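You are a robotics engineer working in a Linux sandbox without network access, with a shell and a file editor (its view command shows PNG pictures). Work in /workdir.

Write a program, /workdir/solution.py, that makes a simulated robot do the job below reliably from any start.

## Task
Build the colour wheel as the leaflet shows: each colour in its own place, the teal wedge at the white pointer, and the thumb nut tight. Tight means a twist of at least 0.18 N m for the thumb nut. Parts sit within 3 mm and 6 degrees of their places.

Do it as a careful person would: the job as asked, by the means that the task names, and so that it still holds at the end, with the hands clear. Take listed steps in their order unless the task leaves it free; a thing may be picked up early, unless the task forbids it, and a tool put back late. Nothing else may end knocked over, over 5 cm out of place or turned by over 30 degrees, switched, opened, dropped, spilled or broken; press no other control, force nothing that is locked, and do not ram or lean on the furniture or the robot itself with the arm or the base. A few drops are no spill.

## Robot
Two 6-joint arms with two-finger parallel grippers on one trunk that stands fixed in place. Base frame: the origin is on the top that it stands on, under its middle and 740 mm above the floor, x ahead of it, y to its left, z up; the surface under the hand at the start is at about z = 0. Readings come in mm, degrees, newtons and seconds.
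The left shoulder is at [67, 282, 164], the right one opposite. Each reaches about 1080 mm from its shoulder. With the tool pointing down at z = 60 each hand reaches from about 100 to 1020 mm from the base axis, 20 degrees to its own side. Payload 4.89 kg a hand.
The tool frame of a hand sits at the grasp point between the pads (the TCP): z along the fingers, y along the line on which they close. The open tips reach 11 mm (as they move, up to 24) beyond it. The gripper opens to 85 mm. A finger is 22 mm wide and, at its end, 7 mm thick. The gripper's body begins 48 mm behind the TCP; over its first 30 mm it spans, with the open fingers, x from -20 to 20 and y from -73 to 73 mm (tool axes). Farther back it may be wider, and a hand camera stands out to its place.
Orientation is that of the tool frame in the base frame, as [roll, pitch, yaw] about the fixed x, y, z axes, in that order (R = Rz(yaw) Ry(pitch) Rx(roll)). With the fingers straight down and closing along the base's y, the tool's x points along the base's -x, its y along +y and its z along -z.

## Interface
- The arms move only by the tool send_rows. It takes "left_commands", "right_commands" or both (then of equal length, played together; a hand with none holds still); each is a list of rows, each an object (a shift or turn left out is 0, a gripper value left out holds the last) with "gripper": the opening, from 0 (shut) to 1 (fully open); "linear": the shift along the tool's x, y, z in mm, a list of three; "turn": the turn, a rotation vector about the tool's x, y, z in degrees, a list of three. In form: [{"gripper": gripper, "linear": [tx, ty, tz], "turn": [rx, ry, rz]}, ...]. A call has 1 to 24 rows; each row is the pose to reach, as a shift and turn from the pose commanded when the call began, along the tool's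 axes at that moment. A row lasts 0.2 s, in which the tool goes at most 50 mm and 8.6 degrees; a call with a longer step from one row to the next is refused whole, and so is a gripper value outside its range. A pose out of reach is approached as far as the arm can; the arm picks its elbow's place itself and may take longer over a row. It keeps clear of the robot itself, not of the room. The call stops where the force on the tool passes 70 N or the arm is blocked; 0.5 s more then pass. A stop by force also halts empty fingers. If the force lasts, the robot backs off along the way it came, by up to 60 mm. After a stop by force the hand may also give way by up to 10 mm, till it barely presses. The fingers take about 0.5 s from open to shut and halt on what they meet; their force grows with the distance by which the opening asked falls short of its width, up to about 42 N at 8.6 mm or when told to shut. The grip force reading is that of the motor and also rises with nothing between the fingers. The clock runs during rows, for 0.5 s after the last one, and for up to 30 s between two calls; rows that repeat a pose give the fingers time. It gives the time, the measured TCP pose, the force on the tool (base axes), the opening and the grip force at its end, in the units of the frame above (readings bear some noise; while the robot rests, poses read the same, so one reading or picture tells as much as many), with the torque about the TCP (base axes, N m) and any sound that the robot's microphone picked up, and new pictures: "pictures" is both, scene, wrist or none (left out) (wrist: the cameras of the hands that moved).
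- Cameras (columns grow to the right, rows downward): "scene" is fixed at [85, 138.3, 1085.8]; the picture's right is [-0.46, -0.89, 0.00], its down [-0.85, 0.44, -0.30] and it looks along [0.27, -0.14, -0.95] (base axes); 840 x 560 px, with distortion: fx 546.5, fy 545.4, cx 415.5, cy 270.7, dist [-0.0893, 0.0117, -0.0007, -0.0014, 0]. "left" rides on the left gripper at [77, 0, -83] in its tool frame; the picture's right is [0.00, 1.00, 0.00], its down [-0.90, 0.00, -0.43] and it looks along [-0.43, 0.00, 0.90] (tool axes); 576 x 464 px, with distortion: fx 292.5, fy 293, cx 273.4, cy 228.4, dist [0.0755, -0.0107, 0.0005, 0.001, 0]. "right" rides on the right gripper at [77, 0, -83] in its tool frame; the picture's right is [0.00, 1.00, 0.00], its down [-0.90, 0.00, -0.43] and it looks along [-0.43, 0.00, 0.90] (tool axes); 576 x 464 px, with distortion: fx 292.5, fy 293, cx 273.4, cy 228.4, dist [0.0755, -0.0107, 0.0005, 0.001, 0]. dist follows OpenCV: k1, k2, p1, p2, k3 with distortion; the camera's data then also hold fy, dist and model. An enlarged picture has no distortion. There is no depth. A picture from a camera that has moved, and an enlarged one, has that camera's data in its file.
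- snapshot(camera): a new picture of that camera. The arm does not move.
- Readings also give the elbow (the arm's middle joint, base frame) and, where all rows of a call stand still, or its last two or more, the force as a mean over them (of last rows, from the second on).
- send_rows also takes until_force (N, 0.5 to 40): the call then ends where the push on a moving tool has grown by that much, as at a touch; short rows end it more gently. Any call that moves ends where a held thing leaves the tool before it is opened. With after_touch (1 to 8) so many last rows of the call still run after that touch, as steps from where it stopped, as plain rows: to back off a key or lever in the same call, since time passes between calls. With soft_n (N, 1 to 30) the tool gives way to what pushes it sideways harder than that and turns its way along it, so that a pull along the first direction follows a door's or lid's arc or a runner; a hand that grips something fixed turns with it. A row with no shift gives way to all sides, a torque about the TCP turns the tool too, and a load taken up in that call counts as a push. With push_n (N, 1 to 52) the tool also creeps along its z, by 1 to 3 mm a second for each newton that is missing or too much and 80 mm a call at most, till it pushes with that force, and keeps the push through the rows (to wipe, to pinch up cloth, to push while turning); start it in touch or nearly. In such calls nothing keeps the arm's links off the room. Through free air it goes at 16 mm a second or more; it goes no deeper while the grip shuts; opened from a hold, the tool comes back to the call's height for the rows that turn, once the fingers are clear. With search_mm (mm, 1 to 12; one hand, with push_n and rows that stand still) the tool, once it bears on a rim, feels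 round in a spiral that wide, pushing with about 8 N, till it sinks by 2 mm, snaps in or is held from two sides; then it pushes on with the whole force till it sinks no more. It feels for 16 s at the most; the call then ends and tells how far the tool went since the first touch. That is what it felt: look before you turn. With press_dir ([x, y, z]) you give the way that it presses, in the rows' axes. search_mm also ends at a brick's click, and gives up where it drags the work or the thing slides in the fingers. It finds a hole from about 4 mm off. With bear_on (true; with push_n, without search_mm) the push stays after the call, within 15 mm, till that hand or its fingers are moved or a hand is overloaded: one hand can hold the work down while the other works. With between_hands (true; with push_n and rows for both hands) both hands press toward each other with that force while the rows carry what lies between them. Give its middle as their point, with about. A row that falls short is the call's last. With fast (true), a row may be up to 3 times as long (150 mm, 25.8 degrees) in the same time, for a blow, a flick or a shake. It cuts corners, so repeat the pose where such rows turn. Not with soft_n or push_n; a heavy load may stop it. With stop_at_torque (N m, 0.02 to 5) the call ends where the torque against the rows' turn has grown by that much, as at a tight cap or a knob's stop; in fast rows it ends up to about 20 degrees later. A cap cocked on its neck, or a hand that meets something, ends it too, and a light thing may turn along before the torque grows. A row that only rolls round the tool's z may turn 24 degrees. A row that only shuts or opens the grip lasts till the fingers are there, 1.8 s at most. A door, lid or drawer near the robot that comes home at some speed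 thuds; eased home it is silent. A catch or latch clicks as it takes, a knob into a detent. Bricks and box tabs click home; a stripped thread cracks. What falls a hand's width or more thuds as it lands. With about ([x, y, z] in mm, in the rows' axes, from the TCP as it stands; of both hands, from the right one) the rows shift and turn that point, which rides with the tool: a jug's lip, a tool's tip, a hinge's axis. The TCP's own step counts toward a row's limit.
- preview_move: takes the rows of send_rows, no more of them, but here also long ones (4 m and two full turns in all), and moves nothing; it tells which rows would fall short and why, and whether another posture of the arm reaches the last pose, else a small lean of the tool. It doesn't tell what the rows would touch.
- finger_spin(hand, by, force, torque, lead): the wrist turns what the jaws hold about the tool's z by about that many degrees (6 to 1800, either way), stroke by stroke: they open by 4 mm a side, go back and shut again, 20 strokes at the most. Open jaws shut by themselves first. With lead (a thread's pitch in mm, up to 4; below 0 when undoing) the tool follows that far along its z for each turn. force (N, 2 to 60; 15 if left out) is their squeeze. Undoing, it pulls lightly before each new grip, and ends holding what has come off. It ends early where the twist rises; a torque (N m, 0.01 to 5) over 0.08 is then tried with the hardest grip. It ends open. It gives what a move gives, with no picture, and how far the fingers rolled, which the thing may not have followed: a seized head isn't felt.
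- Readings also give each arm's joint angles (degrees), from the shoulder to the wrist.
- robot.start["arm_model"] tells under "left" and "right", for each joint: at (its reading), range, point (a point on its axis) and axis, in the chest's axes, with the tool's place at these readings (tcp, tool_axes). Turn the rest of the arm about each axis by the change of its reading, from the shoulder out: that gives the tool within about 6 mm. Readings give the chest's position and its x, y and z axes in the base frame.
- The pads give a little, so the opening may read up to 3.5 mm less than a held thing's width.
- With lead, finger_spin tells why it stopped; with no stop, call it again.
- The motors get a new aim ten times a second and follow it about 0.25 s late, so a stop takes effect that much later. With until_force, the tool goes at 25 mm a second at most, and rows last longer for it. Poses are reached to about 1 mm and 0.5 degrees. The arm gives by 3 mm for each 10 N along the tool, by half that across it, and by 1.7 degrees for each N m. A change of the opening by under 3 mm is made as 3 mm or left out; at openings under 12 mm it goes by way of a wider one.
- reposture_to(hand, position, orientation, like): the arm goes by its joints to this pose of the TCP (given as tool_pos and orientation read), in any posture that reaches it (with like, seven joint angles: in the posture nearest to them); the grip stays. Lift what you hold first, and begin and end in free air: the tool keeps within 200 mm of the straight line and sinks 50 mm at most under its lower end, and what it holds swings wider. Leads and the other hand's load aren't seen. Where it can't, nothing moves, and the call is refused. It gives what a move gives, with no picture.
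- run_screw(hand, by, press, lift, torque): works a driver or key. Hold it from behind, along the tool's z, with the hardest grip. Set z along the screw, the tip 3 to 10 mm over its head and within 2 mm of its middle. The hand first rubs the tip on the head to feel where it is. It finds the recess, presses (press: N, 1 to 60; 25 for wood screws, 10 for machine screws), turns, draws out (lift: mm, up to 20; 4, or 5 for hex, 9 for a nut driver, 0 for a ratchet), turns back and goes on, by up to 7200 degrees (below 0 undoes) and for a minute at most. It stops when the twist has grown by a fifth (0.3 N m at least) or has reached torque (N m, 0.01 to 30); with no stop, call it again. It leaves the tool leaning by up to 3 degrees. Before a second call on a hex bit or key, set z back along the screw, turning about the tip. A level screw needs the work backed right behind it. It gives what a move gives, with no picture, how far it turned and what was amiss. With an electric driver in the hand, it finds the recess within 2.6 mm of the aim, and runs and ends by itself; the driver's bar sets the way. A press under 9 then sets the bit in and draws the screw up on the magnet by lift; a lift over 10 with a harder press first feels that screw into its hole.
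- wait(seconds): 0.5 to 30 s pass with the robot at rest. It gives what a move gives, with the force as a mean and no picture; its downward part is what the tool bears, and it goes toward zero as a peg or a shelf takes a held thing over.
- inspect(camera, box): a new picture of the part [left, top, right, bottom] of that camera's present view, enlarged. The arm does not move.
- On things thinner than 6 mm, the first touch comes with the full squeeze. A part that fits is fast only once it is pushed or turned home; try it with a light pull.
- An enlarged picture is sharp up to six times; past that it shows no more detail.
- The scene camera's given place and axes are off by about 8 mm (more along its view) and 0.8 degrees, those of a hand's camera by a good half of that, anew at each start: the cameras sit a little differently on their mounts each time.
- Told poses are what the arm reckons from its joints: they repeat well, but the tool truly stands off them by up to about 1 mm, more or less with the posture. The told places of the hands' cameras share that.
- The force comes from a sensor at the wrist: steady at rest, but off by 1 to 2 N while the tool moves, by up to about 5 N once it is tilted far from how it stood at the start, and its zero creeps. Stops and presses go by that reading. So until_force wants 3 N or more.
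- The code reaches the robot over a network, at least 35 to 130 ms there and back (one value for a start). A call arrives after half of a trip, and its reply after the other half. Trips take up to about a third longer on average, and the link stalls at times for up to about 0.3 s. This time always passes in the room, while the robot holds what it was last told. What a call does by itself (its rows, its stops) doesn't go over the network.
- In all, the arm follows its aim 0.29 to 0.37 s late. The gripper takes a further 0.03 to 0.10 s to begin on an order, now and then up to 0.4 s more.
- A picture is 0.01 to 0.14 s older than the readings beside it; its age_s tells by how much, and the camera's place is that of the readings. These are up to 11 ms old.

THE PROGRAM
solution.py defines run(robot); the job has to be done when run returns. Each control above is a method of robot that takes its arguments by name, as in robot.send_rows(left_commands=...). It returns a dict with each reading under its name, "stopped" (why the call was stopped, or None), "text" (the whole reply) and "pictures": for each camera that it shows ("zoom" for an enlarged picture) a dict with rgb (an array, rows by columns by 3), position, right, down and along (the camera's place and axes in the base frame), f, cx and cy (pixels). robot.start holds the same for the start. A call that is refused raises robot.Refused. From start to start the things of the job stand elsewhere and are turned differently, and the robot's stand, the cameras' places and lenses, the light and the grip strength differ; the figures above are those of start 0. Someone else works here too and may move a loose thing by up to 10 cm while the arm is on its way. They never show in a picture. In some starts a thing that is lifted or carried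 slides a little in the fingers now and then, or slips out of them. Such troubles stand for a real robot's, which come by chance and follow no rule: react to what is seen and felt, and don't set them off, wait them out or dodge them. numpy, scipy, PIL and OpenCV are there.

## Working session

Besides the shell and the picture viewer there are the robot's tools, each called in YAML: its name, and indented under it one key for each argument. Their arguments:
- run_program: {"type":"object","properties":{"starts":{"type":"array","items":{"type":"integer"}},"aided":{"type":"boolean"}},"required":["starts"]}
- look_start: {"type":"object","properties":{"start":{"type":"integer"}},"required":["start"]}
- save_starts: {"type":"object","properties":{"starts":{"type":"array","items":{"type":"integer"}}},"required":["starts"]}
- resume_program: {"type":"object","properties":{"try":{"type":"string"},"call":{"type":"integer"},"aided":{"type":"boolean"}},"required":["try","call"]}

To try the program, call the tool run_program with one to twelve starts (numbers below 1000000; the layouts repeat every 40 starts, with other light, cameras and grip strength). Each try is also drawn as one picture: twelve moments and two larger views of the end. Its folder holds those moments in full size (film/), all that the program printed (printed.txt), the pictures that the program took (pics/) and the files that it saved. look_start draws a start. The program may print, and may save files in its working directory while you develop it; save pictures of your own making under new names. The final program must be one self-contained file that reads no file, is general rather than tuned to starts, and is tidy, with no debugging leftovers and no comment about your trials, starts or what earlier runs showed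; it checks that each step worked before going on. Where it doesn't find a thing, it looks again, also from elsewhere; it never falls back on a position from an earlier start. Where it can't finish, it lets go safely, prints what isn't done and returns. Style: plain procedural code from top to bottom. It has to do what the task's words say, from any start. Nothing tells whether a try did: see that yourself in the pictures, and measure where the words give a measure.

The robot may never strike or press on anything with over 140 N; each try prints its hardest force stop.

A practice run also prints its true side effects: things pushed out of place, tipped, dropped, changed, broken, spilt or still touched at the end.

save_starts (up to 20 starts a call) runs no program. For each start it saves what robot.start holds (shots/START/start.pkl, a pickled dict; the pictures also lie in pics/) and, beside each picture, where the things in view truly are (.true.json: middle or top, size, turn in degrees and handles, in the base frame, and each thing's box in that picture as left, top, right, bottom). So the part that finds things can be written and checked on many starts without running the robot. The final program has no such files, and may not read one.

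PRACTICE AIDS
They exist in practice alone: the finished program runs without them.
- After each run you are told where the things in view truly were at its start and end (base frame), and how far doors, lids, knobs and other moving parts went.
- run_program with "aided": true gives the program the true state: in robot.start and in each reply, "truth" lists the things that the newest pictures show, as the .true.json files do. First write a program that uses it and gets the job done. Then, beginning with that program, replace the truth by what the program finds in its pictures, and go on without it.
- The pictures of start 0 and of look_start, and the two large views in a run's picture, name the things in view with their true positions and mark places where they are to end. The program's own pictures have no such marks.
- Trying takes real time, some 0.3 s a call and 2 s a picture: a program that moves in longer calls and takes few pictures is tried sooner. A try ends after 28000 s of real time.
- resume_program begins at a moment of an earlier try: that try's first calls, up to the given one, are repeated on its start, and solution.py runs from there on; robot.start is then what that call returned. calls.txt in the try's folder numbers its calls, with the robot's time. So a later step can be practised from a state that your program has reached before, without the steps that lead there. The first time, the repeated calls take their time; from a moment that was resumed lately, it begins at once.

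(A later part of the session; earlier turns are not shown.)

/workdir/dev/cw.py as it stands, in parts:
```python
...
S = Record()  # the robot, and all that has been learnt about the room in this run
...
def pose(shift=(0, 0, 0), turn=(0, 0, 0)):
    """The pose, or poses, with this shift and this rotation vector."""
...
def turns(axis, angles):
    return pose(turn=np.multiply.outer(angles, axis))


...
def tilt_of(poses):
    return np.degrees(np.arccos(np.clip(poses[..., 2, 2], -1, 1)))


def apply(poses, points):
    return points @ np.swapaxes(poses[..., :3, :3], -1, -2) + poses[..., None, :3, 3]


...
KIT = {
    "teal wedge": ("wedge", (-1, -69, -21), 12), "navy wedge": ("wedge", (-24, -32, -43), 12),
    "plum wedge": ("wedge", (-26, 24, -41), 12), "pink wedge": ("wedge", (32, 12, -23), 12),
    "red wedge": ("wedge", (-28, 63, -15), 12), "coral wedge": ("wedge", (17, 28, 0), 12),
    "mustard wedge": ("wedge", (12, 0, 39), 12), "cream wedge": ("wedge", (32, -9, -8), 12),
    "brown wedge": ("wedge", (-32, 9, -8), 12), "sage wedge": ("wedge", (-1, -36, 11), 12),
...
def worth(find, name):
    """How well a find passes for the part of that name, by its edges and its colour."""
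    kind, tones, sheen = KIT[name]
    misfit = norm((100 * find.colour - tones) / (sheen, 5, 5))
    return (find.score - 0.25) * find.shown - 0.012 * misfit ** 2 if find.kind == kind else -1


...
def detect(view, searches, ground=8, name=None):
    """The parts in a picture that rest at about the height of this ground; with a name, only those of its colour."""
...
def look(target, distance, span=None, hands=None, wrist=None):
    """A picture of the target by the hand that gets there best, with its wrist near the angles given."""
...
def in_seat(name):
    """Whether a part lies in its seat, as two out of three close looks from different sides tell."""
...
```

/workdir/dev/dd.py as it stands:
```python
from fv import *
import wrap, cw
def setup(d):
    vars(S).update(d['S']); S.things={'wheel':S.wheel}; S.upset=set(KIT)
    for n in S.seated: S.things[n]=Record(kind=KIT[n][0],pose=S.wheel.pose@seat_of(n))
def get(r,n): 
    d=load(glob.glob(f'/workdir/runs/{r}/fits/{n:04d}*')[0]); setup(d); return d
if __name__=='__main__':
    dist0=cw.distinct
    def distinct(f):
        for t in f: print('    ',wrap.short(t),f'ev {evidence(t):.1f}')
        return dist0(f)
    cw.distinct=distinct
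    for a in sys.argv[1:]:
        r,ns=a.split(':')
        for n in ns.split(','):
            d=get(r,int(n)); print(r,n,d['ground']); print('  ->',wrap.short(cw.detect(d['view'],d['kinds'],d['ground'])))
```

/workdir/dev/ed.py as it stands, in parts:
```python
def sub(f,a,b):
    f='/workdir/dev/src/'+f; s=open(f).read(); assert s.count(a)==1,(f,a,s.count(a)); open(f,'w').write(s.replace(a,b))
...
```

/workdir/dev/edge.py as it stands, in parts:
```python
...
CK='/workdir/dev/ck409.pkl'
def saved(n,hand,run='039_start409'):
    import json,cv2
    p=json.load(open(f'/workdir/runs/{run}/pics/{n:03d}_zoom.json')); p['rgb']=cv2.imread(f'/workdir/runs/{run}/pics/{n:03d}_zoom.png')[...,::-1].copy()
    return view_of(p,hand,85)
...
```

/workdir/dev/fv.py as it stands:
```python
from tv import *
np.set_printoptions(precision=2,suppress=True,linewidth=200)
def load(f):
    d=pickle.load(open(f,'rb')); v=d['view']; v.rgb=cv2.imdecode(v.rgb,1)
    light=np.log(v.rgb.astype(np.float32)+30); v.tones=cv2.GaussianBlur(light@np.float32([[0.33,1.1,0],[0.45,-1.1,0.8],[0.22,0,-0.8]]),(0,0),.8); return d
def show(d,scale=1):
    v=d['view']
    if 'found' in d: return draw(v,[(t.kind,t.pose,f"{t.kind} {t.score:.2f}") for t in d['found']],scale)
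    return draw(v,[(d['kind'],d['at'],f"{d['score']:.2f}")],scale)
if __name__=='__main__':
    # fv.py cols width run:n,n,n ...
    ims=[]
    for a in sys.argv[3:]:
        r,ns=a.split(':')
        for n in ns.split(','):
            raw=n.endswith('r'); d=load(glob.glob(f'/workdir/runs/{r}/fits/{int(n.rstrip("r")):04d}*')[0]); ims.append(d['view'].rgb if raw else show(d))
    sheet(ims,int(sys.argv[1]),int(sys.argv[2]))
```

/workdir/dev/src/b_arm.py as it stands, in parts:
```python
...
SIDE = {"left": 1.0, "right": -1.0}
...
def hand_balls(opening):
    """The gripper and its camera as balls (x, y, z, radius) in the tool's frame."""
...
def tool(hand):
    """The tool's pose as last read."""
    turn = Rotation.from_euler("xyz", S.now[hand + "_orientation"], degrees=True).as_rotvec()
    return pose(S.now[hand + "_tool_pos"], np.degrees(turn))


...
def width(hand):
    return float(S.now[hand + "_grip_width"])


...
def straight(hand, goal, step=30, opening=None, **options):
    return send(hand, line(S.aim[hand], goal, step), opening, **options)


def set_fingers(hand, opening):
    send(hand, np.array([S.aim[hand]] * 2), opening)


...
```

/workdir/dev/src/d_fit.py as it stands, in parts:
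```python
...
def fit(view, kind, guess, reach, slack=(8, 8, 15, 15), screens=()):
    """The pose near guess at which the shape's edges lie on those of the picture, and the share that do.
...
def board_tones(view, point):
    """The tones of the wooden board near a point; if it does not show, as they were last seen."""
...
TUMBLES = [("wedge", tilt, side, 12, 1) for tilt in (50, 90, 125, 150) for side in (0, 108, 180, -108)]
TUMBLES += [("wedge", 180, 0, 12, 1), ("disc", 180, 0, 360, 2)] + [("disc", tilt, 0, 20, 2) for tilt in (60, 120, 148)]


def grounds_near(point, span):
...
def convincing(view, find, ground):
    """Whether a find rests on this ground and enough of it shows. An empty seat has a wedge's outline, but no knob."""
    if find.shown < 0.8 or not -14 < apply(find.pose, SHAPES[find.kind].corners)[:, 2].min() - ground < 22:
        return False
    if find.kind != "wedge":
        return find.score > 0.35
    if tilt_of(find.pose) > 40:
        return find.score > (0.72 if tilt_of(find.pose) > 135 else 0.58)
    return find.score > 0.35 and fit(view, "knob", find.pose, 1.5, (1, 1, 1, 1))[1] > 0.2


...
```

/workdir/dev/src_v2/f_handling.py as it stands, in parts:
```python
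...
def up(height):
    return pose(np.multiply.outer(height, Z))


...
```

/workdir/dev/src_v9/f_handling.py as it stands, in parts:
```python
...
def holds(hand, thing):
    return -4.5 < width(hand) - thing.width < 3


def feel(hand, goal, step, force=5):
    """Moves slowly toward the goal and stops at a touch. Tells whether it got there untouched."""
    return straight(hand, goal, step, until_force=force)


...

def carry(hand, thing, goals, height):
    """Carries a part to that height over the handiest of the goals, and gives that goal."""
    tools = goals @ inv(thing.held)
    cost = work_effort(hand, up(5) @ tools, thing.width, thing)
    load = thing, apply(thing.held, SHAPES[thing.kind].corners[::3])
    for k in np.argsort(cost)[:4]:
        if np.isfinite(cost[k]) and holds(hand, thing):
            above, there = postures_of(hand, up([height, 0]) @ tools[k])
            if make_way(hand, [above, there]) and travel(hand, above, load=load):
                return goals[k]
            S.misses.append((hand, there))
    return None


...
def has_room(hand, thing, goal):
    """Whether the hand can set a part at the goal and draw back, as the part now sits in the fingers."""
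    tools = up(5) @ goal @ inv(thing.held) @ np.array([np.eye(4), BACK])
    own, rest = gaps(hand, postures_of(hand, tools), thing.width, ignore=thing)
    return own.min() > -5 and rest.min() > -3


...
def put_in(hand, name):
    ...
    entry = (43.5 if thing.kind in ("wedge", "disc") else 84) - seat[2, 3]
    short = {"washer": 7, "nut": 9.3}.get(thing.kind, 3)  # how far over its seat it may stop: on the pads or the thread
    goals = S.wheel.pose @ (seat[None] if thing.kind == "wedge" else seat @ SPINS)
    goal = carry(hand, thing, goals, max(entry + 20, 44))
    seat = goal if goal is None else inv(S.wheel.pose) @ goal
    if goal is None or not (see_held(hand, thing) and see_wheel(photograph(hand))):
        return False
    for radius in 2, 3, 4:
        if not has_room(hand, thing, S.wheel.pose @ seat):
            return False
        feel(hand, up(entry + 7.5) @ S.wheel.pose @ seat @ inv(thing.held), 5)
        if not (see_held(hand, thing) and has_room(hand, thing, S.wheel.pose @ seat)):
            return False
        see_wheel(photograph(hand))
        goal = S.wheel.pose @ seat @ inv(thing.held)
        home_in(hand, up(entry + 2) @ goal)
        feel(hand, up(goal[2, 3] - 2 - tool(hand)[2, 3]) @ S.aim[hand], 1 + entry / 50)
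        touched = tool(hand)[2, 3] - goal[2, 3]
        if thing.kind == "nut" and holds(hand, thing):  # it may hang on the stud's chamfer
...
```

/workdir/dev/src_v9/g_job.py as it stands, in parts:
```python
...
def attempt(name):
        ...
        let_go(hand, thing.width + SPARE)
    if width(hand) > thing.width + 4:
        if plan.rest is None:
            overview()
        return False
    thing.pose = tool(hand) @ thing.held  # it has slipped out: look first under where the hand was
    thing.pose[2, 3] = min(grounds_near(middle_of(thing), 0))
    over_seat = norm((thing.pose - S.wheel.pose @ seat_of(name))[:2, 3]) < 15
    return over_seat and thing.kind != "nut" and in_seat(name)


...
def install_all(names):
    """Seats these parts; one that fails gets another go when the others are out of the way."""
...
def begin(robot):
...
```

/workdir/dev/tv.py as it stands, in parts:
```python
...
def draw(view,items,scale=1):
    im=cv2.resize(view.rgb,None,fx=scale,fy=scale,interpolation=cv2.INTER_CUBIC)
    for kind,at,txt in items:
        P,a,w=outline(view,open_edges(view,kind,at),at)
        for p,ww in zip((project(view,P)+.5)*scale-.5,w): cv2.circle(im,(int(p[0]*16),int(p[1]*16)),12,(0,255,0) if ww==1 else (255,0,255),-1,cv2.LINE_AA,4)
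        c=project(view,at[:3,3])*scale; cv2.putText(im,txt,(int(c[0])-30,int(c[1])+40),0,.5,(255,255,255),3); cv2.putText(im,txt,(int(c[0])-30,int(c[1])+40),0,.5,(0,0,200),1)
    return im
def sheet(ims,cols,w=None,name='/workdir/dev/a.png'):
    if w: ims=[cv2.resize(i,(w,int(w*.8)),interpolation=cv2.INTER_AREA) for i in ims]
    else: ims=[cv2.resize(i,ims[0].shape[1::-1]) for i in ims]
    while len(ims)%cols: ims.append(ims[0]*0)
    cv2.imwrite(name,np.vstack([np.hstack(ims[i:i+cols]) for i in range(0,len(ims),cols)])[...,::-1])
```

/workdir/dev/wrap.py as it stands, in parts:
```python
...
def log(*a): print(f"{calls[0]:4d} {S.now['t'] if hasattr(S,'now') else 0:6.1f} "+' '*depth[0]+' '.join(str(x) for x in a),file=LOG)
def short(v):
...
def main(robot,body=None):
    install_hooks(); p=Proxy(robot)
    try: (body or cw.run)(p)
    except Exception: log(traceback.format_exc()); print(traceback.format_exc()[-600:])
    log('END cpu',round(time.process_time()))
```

View /workdir/dev/a.png

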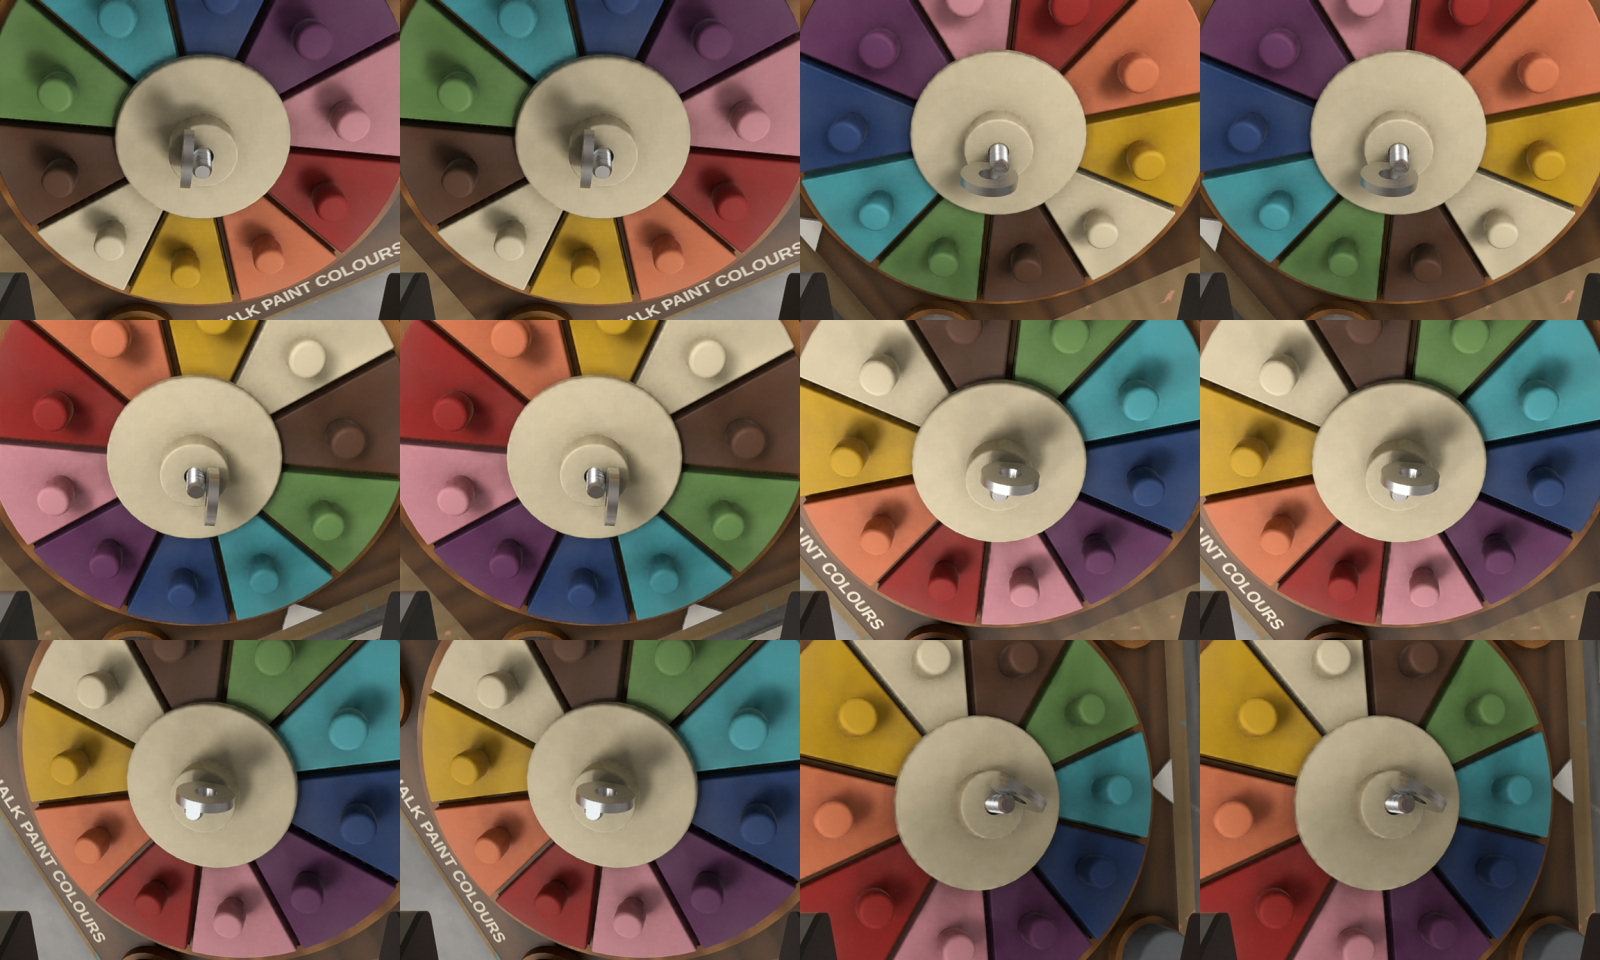

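```bash
cd /workdir/dev; export OMP_NUM_THREADS=1 OPENBLAS_NUM_THREADS=1; cat > t19.py <<'E'
from dd import *
import edge
conv0=cw.convincing; dist0=cw.distinct
def conv(v,f,g):
    r=conv0(v,f,g); print('     ',wrap.short(f),f'shown {f.shown:.2f} worth {max(worth(f,n) for n in KIT):.2f}',r, 'yaw',np.degrees(np.arctan2(f.pose[1,2],f.pose[0,2])).round()); return r
cw.convincing=conv
ims=[]
for n in [3,5,7,9,11,13,15,17,20,23,26]:
    d=get('041_start409',n); print(n,d['ground']); r=cw.detect(d['view'],[("washer",90,0,15,2)],72)
    ims.append(draw(d['view'],[(t.kind,t.pose,f'{t.score:.2f}') for t in r]))
S.seated.remove('hub plate'); del S.things['hub plate']
for n in [804,808,812,910,914]:
    v=edge.saved(n,'right'); print(n); r=[]
    for g in (8,44): r+=cw.detect(v,[("hub",t,0,20,1) for t in (35,60)],g,'hub plate')
    ims.append(draw(v,[(t.kind,t.pose,f'{t.score:.2f}') for t in r]))
sheet(ims,4,400)
E
python3 t19.py
```

```text
3 72
      washer[357.4 -12.3  84.1]t90 s0.29 c[530.   7.  13.] shown 1.00 worth -1.00 False yaw -121.0
      washer[365.9  -4.3  85.4]t90 s0.78 c[522.   8.  13.] shown 1.00 worth -1.00 True yaw -125.0
5 72
      washer[361.8 -18.1  83. ]t105 s0.67 c[528.   7.  13.] shown 1.00 worth -1.00 True yaw -35.0
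      washer[336.5 -10.7  84.6]t90 s0.23 c[534.   7.  13.] shown 1.00 worth -1.00 False yaw -14.0
7 72
      washer[360.9 -10.7  84.8]t90 s0.58 c[527.   7.  13.] shown 1.00 worth -1.00 True yaw 64.0
9 72
      washer[355.3  10.7  82.5]t90 s0.28 c[536.   7.  13.] shown 1.00 worth -1.00 False yaw 140.0
11 72
      washer[364.2   6.6  83.9]t90 s0.48 c[510.   7.  13.] shown 1.00 worth -1.00 True yaw 112.0
      washer[372.1 -12.5  82.6]t90 s0.40 c[524.   7.  12.] shown 1.00 worth -1.00 True yaw -63.0
13 72
      washer[346.5   6.1  83.9]t90 s0.44 c[514.   8.  14.] shown 1.00 worth -1.00 True yaw -90.0
15 72
      washer[348.6   6.   85.3]t90 s0.43 c[514.   9.  15.] shown 1.00 worth -1.00 True yaw -84.0
      washer[359.9  -9.9  83.9]t90 s0.51 c[514.   6.   4.] shown 1.00 worth -1.00 True yaw 77.0
17 72
      washer[362.4  -6.2  80.1]t90 s0.77 c[505.   5.   3.] shown 1.00 worth -1.00 True yaw -125.0
20 72
23 72
26 72
804
      hub[ 436.8 -142.8   46.6]t47 s0.87 c[ 59. -12.  -8.] shown 1.00 worth 0.57 True yaw -99.0
      hub[ 502.2 -113.    51.2]t60 s0.32 c[ 15. -13. -16.] shown 0.83 worth 0.03 False yaw -2.0
      hub[ 442.5 -134.8   71.9]t35 s0.12 c[ 58. -12.  -8.] shown 0.79 worth -0.15 False yaw 99.0
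      hub[ 468.9 -103.7   78.7]t53 s0.49 c[21. -8. -7.] shown 0.99 worth 0.22 True yaw 0.0
808
      hub[ 437.2 -142.9   46. ]t47 s0.83 c[ 43. -11.  -9.] shown 1.00 worth 0.57 True yaw -100.0
      hub[ 437.1 -142.9   46.3]t47 s0.84 c[ 42. -11.  -9.] shown 1.00 worth 0.58 True yaw -100.0
      hub[ 426.4 -124.3   74. ]t35 s0.21 c[ 41. -10.  -9.] shown 1.00 worth -0.05 False yaw -168.0
      hub[386.5  49.   78.7]t60 s0.13 c[-29.   9.  -2.] shown 1.00 worth -0.60 False yaw -40.0
812
      hub[ 436.6 -143.1   46.6]t47 s0.86 c[ 42. -10.  -9.] shown 1.00 worth 0.60 True yaw -99.0
      hub[ 503.5 -132.5   51.2]t60 s0.32 c[  6. -12. -16.] shown 1.00 worth 0.01 False yaw 0.0
      hub[ 447.7 -124.3   75.9]t35 s0.12 c[31. -9. -8.] shown 1.00 worth -0.14 False yaw 2.0
      hub[ 409.9 -100.8   78.2]t60 s0.14 c[ 18. -11. -10.] shown 0.82 worth -0.10 False yaw -87.0
910
      hub[ 436.8 -142.5   46.4]t47 s0.85 c[ 42. -10.  -9.] shown 1.00 worth 0.58 True yaw -99.0
      hub[ 436.8 -142.5   46.7]t47 s0.85 c[ 42. -11.  -9.] shown 1.00 worth 0.59 True yaw -99.0
      hub[ 437.3 -129.    49.8]t40 s0.50 c[ 44. -11.  -9.] shown 1.00 worth 0.24 False yaw 94.0
      hub[341.5 -93.4  77.1]t60 s0.12 c[ 28.  18. -24.] shown 1.00 worth -0.69 False yaw -14.0
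914
      hub[ 436.6 -142.6   46.7]t47 s0.88 c[ 45. -11. -10.] shown 1.00 worth 0.62 True yaw -99.0
      hub[ 436.5 -142.6   46.8]t47 s0.88 c[ 45. -11.  -9.] shown 1.00 worth 0.62 True yaw -99.0
      hub[ 463.3 -138.6   78.4]t35 s0.12 c[-2. -9. -9.] shown 1.00 worth -0.20 False yaw 15.0
      hub[450.6 -81.   78.6]t60 s0.20 c[-10. -17. -22.] shown 0.84 worth -0.22 False yaw 23.0
```

View /workdir/dev/a.png

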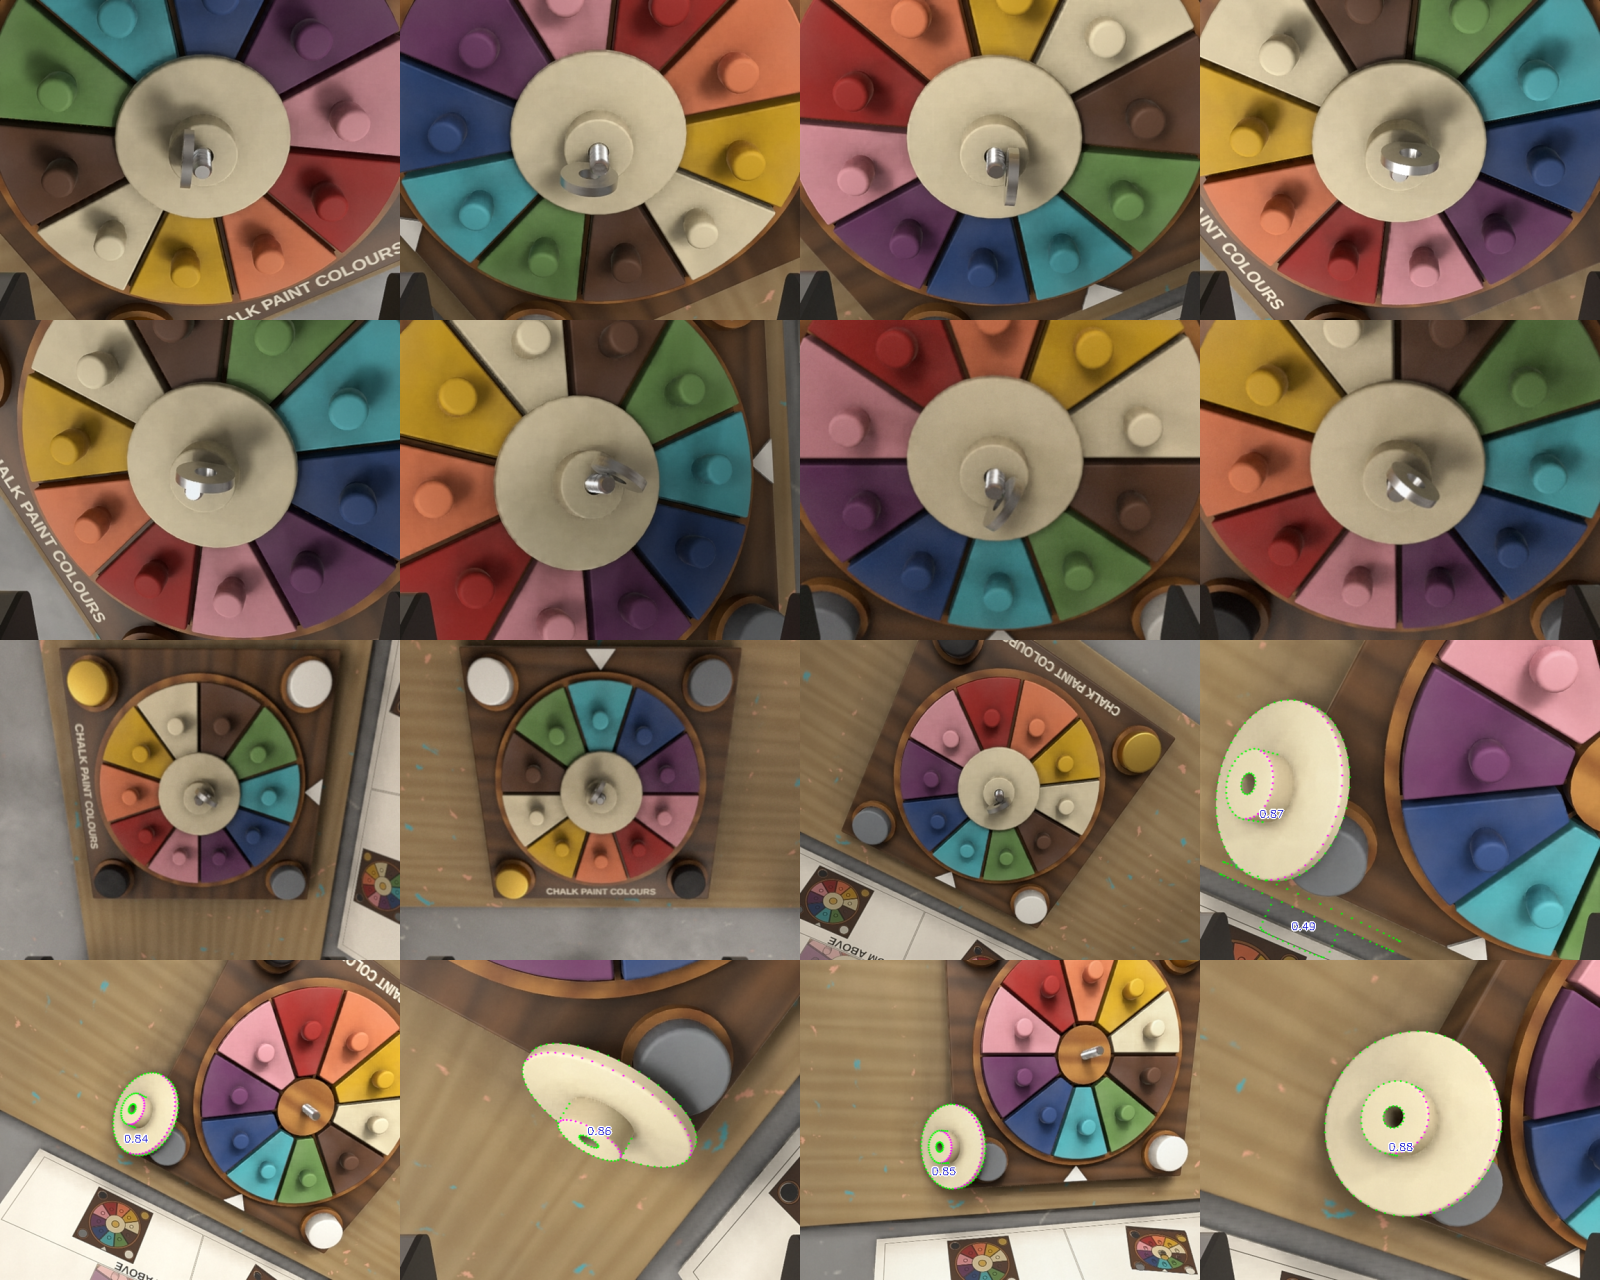

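```bash
cd /workdir/dev; export OMP_NUM_THREADS=1 OPENBLAS_NUM_THREADS=1; cat > /tmp/e.py <<'E'
import sys; sys.path.insert(0,'/workdir/dev')
from ed import *
sub('d_fit.py','''TUMBLES += [("wedge", 180, 0, 12, 1), ("disc", 180, 0, 360, 2)] + [("disc", tilt, 0, 20, 2) for tilt in (60, 120, 148)]
''','''TUMBLES += [("wedge", 180, 0, 12, 1), ("disc", 180, 0, 360, 2)] + [("disc", tilt, 0, 20, 2) for tilt in (60, 120, 148)]
TUMBLES += [("hub", tilt, 0, 20, 1) for tilt in (35, 60)]
''')
sub('d_fit.py','''    if find.kind != "wedge":
        return find.score > 0.35
    if tilt_of(find.pose) > 40:
        return find.score > (0.72 if tilt_of(find.pose) > 135 else 0.58)
    return find.score > 0.35 and fit(view, "knob", find.pose, 1.5, (1, 1, 1, 1))[1] > 0.2
''','''    if tilt_of(find.pose) > {"wedge": 40, "hub": 25}.get(find.kind, np.inf):
        return find.score > (0.72 if tilt_of(find.pose) > 135 else 0.58)
    return find.score > 0.35 and (find.kind != "wedge" or fit(view, "knob", find.pose, 1.5, (1, 1, 1, 1))[1] > 0.2)
''')
sub('f_handling.py','''def carry(hand, thing, goals, height):''','''def tip_over(hand):
    """Brushes across above the stud, as a washer that has turned on edge in the fingers stays standing beside it."""
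    set_fingers(hand, 40)
    lowest = apply(tool(hand), hand_balls(40)[:, :3])[:, 2].min()
    above = up(S.wheel.pose[2, 3] + 86.5 - lowest) @ S.aim[hand]
    for shift in 0, 34, -34, 0:
        feel(hand, pose(shift * above[:3, 1] * (1, 1, 0)) @ above, 3)


def carry(hand, thing, goals, height):''')
sub('f_handling.py','''        if not has_room(hand, thing, S.wheel.pose @ seat):
            return False
        feel(''','''        if not (holds(hand, thing) and has_room(hand, thing, S.wheel.pose @ seat)):
            return False
        feel(''')
sub('g_job.py','''    return over_seat and thing.kind != "nut" and in_seat(name)
''','''    if over_seat and name == "washer" and width(hand) > 2:
        tip_over(hand)
    return over_seat and thing.kind != "nut" and in_seat(name)
''')
E
python3 /tmp/e.py; python3 build.py; cat >> edge.py <<'E'
def tip(robot,flip=False):
    def body(r):
        pics={h:r.snapshot(camera=h)['pictures'][h] for h in SIDE}
        r.start=dict(r.wait(seconds=.5),pictures=pics); cw.begin(r)
        d=pickle.load(open(CK,'rb')); d.pop('aim'); vars(S).update(d); S.looks=[]; wrap.cur[0]='washer'
        if flip:
            cw.set_fingers('right',40); cw.straight('right',up(40)@S.aim['right']); cw.straight('right',S.aim['right']@turns(Z,180)); cw.straight('right',up(-35)@S.aim['right'])
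        cw.tip_over('right')
        for h in SIDE:
            v=cw.look(apply(S.wheel.pose,72*Z)[0],400,480,[h]); wrap.log(cw.board_tones(v,S.wheel.pose[:3,3]))
        cw.TIME_LIMIT=S.now['t']+350
        print(cw.install_all(['washer']))
    wrap.main(robot,body)
E
sed -i 's/edge.looks/edge.tip/' /dev/null; cat > /workdir/solution.py <<'E'
import os,sys
os.environ.setdefault('OMP_NUM_THREADS','1'); os.environ.setdefault('OPENBLAS_NUM_THREADS','1')
sys.path.insert(0,'/workdir/dev')
import edge
def run(robot): edge.tip(robot)
E
```

```text
sed: couldn't edit /dev/null: not a regular file
```

resume_program:
  try: "039_start409"
  call: 925

```text
start 409: the program ran to its end; ended at 1329 s after 68 calls; force stops 0; side effects: none; picture: runs/042_start409/film.png
truly, at the start (base frame, mm): teal wedge middle [161.0, -338.0, 16.0], turned -72.0 degrees; navy wedge middle [155.0, 127.0, 16.0], turned -166.0 degrees; plum wedge middle [358.0, -294.0, 28.0], turned -110.0 degrees; pink wedge middle [362.0, 180.0, 28.0], turned 90.0 degrees; red wedge middle [257.0, -212.0, 28.0], turned 163.0 degrees; coral wedge middle [457.0, 180.0, 28.0], turned -90.0 degrees; mustard wedge middle [358.0, -201.0, 28.0], turned -65.0 degrees; cream wedge middle [181.0, 319.0, 16.0], turned 13.0 degrees; brown wedge middle [463.0, -200.0, 28.0], turned 90.0 degrees; sage wedge middle [357.0, 275.0, 28.0], turned -80.0 degrees; white sample disc middle [195.0, 391.0, 19.0], turned 99.0 degrees; grey sample disc middle [270.0, 342.0, 23.0], turned -33.0 degrees; black sample disc middle [315.0, 431.0, 18.0], turned -8.0 degrees; gold sample disc middle [460.0, 275.0, 23.0], turned -90.0 degrees; hub plate middle [465.0, -310.0, 21.0], turned -90.0 degrees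; steel washer middle [330.0, -395.0, 22.0], turned -90.0 degrees
truly, at the end (base frame, mm): teal wedge middle [419.0, -10.0, 52.0], turned -90.0 degrees; navy wedge middle [407.0, -48.0, 52.0], turned -126.0 degrees; plum wedge middle [374.0, -70.0, 52.0], turned -162.0 degrees; pink wedge middle [335.0, -70.0, 52.0], turned 162.0 degrees; red wedge middle [303.0, -47.0, 52.0], turned 126.0 degrees; coral wedge middle [291.0, -11.0, 52.0], turned 90.0 degrees; mustard wedge middle [303.0, 27.0, 52.0], turned 54.0 degrees; cream wedge middle [335.0, 50.0, 52.0], turned 18.0 degrees; brown wedge middle [374.0, 50.0, 52.0], turned -18.0 degrees; sage wedge middle [407.0, 27.0, 52.0], turned -53.0 degrees; white sample disc middle [451.0, 86.0, 47.0], turned 44.0 degrees; grey sample disc middle [451.0, -106.0, 47.0], turned -92.0 degrees; black sample disc middle [259.0, -106.0, 47.0], turned -128.0 degrees; gold sample disc middle [258.0, 86.0, 47.0], turned -128.0 degrees; hub plate middle [354.0, -11.0, 59.0], turned 73.0 degrees; steel washer middle [354.0, -10.0, 70.0], turned 38.0 degrees
True
```

```bash
cd /workdir/dev; export OMP_NUM_THREADS=1 OPENBLAS_NUM_THREADS=1; cut -c1-190 ../runs/042_start409/log.txt | sed 's/  */ /g' | grep -v saved | head -50; python3 fv.py 4 400 042_start409:1,2,3,4; sed -i 's/edge.tip(robot)/edge.tip(robot,True)/' ../solution.py
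```

```text
 16 1269.6 [4.98 0.18 0.22]
 22 1278.7 [5.05 0.17 0.22]
 22 1278.7 install washer
 22 1278.7 spot washer [355.4 -9. 74. ] 210 170 0.15
 26 1282.2 = detect [washer[374.4 8.6 56.3]t0 s0.78 c[-26. -11. -17.]] 
 26 1282.2 = detect [washer[346.7 -14.7 88. ]t29 s0.45 c[37. -9. -9.]] 
 26 1282.2 = spot True cpu1.7
 26 1282.2 slide_out washer[374.4 8.6 56.3]t0 s0.78 c[-26. -11. -17.]
 26 1282.2 = slide_out False 
 26 1282.2 = plan_grasp plan(right cost 531 rest None w24 lean 0 U[ 39. 514. 79. -0. 90. 0.]) cpu1.1
 26 1282.2 take washer plan(right cost 531 rest None w24 lean 0 U[ 39. 514. 79. -0. 90. 
 30 1286.6 fit 3 take washer s0.73 d [0.17 0.25 0.23] r [ 0. -0. 0.]
 34 1290.3 ! send_rows stopped in row 8 (right hand): the force on the tool changed by as much as was asked; the commanded pose now lies on the row's line, as far along as the tool got |
 35 1293.8 = feel False 
 41 1301.3 = take True 
 43 1303.3 put_in right washer
 47 1305.4 fit 4 see_held washer s0.88 d [-0.12 -1.1 -1.3 ] r [ 0.3 -0.1 -0. ]
 49 1306.5 fit 5 see_wheel wheel s0.68 d [-0.32 -0.45 -0.04] r [ 0. 0. -0.]
 52 1309.3 fit 6 see_held washer s0.90 d [ 0.05 0.03 -0.08] r [ 0.1 -0.1 -0. ]
 54 1310.5 fit 7 see_wheel wheel s0.72 d [ 0.09 -0. -0.04] r [0. 0. 0.]
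 56 1316.1 home_in 2 [ 0.23 -0.19 0.59]
 57 1316.1 ! send_rows stopped in row 16 (right hand): the force on the tool changed by as much as was asked; the commanded pose now lies on the row's line, as far along as the tool got 
 58 1321.3 = feel False 
 58 1321.3 = put_in True 
 62 1325.1 fit 8 see_wheel wheel s0.66 d [-0.14 -0.01 0.01] r [ 0. 0. -0.]
 64 1326.3 fit 9 shows_seated washer s0.94 d [-0.24 0.67 0.01] r [0. 0. 0.]
 64 1326.3 = install None cpu3.7
 64 1326.3 review [washer]
 68 1329.1 fit 10 see_wheel wheel s0.86 d [0.24 0.17 0.06] r [0. 0. 0.]
 68 1329.1 fit shows_seated washer s0.76 d [-0.38 0.31 -0.03] r [-0. 0. -0.]
 68 1329.1 = review None 
 68 1329.1 END cpu 6
```

View /workdir/dev/a.png

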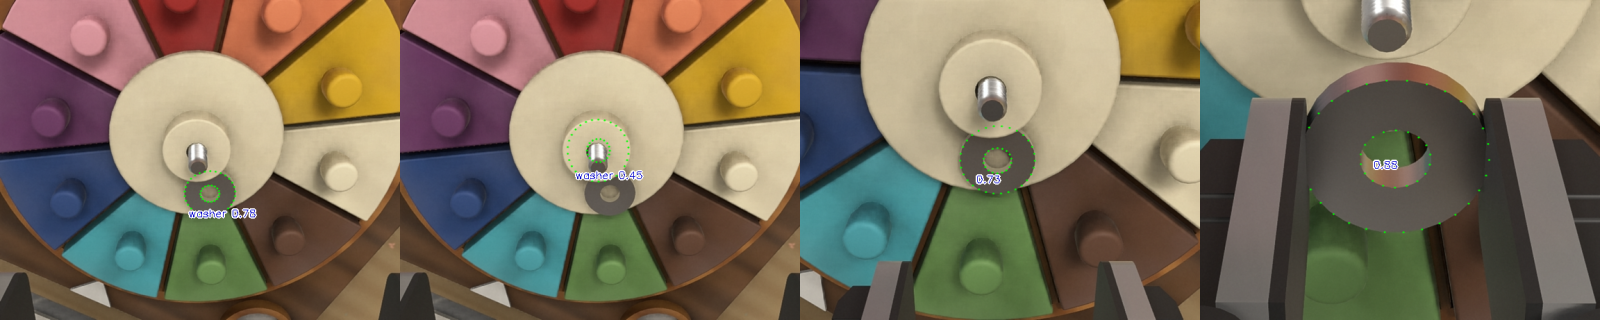

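resume_program:
  try: "039_start409"
  call: 925

```text
start 409: the program ran to its end; ended at 1358 s after 86 calls; force stops 0; side effects: none; picture: runs/043_start409/film.png
truly, at the start (base frame, mm): teal wedge middle [161.0, -338.0, 16.0], turned -72.0 degrees; navy wedge middle [155.0, 127.0, 16.0], turned -166.0 degrees; plum wedge middle [358.0, -294.0, 28.0], turned -110.0 degrees; pink wedge middle [362.0, 180.0, 28.0], turned 90.0 degrees; red wedge middle [257.0, -212.0, 28.0], turned 163.0 degrees; coral wedge middle [457.0, 180.0, 28.0], turned -90.0 degrees; mustard wedge middle [358.0, -201.0, 28.0], turned -65.0 degrees; cream wedge middle [181.0, 319.0, 16.0], turned 13.0 degrees; brown wedge middle [463.0, -200.0, 28.0], turned 90.0 degrees; sage wedge middle [357.0, 275.0, 28.0], turned -80.0 degrees; white sample disc middle [195.0, 391.0, 19.0], turned 99.0 degrees; grey sample disc middle [270.0, 342.0, 23.0], turned -33.0 degrees; black sample disc middle [315.0, 431.0, 18.0], turned -8.0 degrees; gold sample disc middle [460.0, 275.0, 23.0], turned -90.0 degrees; hub plate middle [465.0, -310.0, 21.0], turned -90.0 degrees; steel washer middle [330.0, -395.0, 22.0], turned -90.0 degrees
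truly, at the end (base frame, mm): teal wedge middle [419.0, -10.0, 52.0], turned -90.0 degrees; navy wedge middle [407.0, -48.0, 52.0], turned -126.0 degrees; plum wedge middle [374.0, -70.0, 52.0], turned -162.0 degrees; pink wedge middle [335.0, -70.0, 52.0], turned 162.0 degrees; red wedge middle [303.0, -48.0, 52.0], turned 126.0 degrees; coral wedge middle [291.0, -11.0, 52.0], turned 90.0 degrees; mustard wedge middle [303.0, 27.0, 52.0], turned 54.0 degrees; cream wedge middle [335.0, 50.0, 52.0], turned 18.0 degrees; brown wedge middle [374.0, 50.0, 52.0], turned -18.0 degrees; sage wedge middle [406.0, 27.0, 52.0], turned -53.0 degrees; white sample disc middle [451.0, 86.0, 47.0], turned 44.0 degrees; grey sample disc middle [451.0, -106.0, 47.0], turned -92.0 degrees; black sample disc middle [258.0, -106.0, 47.0], turned -128.0 degrees; gold sample disc middle [258.0, 86.0, 47.0], turned -128.0 degrees; hub plate middle [354.0, -11.0, 59.0], turned 74.0 degrees; steel washer middle [355.0, -11.0, 70.0], turned -97.0 degrees
True
```

```bash
cd /workdir/dev; rm -rf src_v10; cp -r src src_v10; cp cw.py ../solution.py; cp cw.py sol_final_v10.py; awk 'length>120{print FILENAME": "FNR": "length}' cw.py; grep -n "import" ../solution.py
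```

```text
6:from itertools import islice
7:from types import SimpleNamespace as Record
9:import cv2
10:import numpy as np
11:from numpy.linalg import inv, norm
12:from scipy.fft import fft2, ifft2
13:from scipy.optimize import least_squares, linear_sum_assignment
14:from scipy.spatial.transform import Rotation
```

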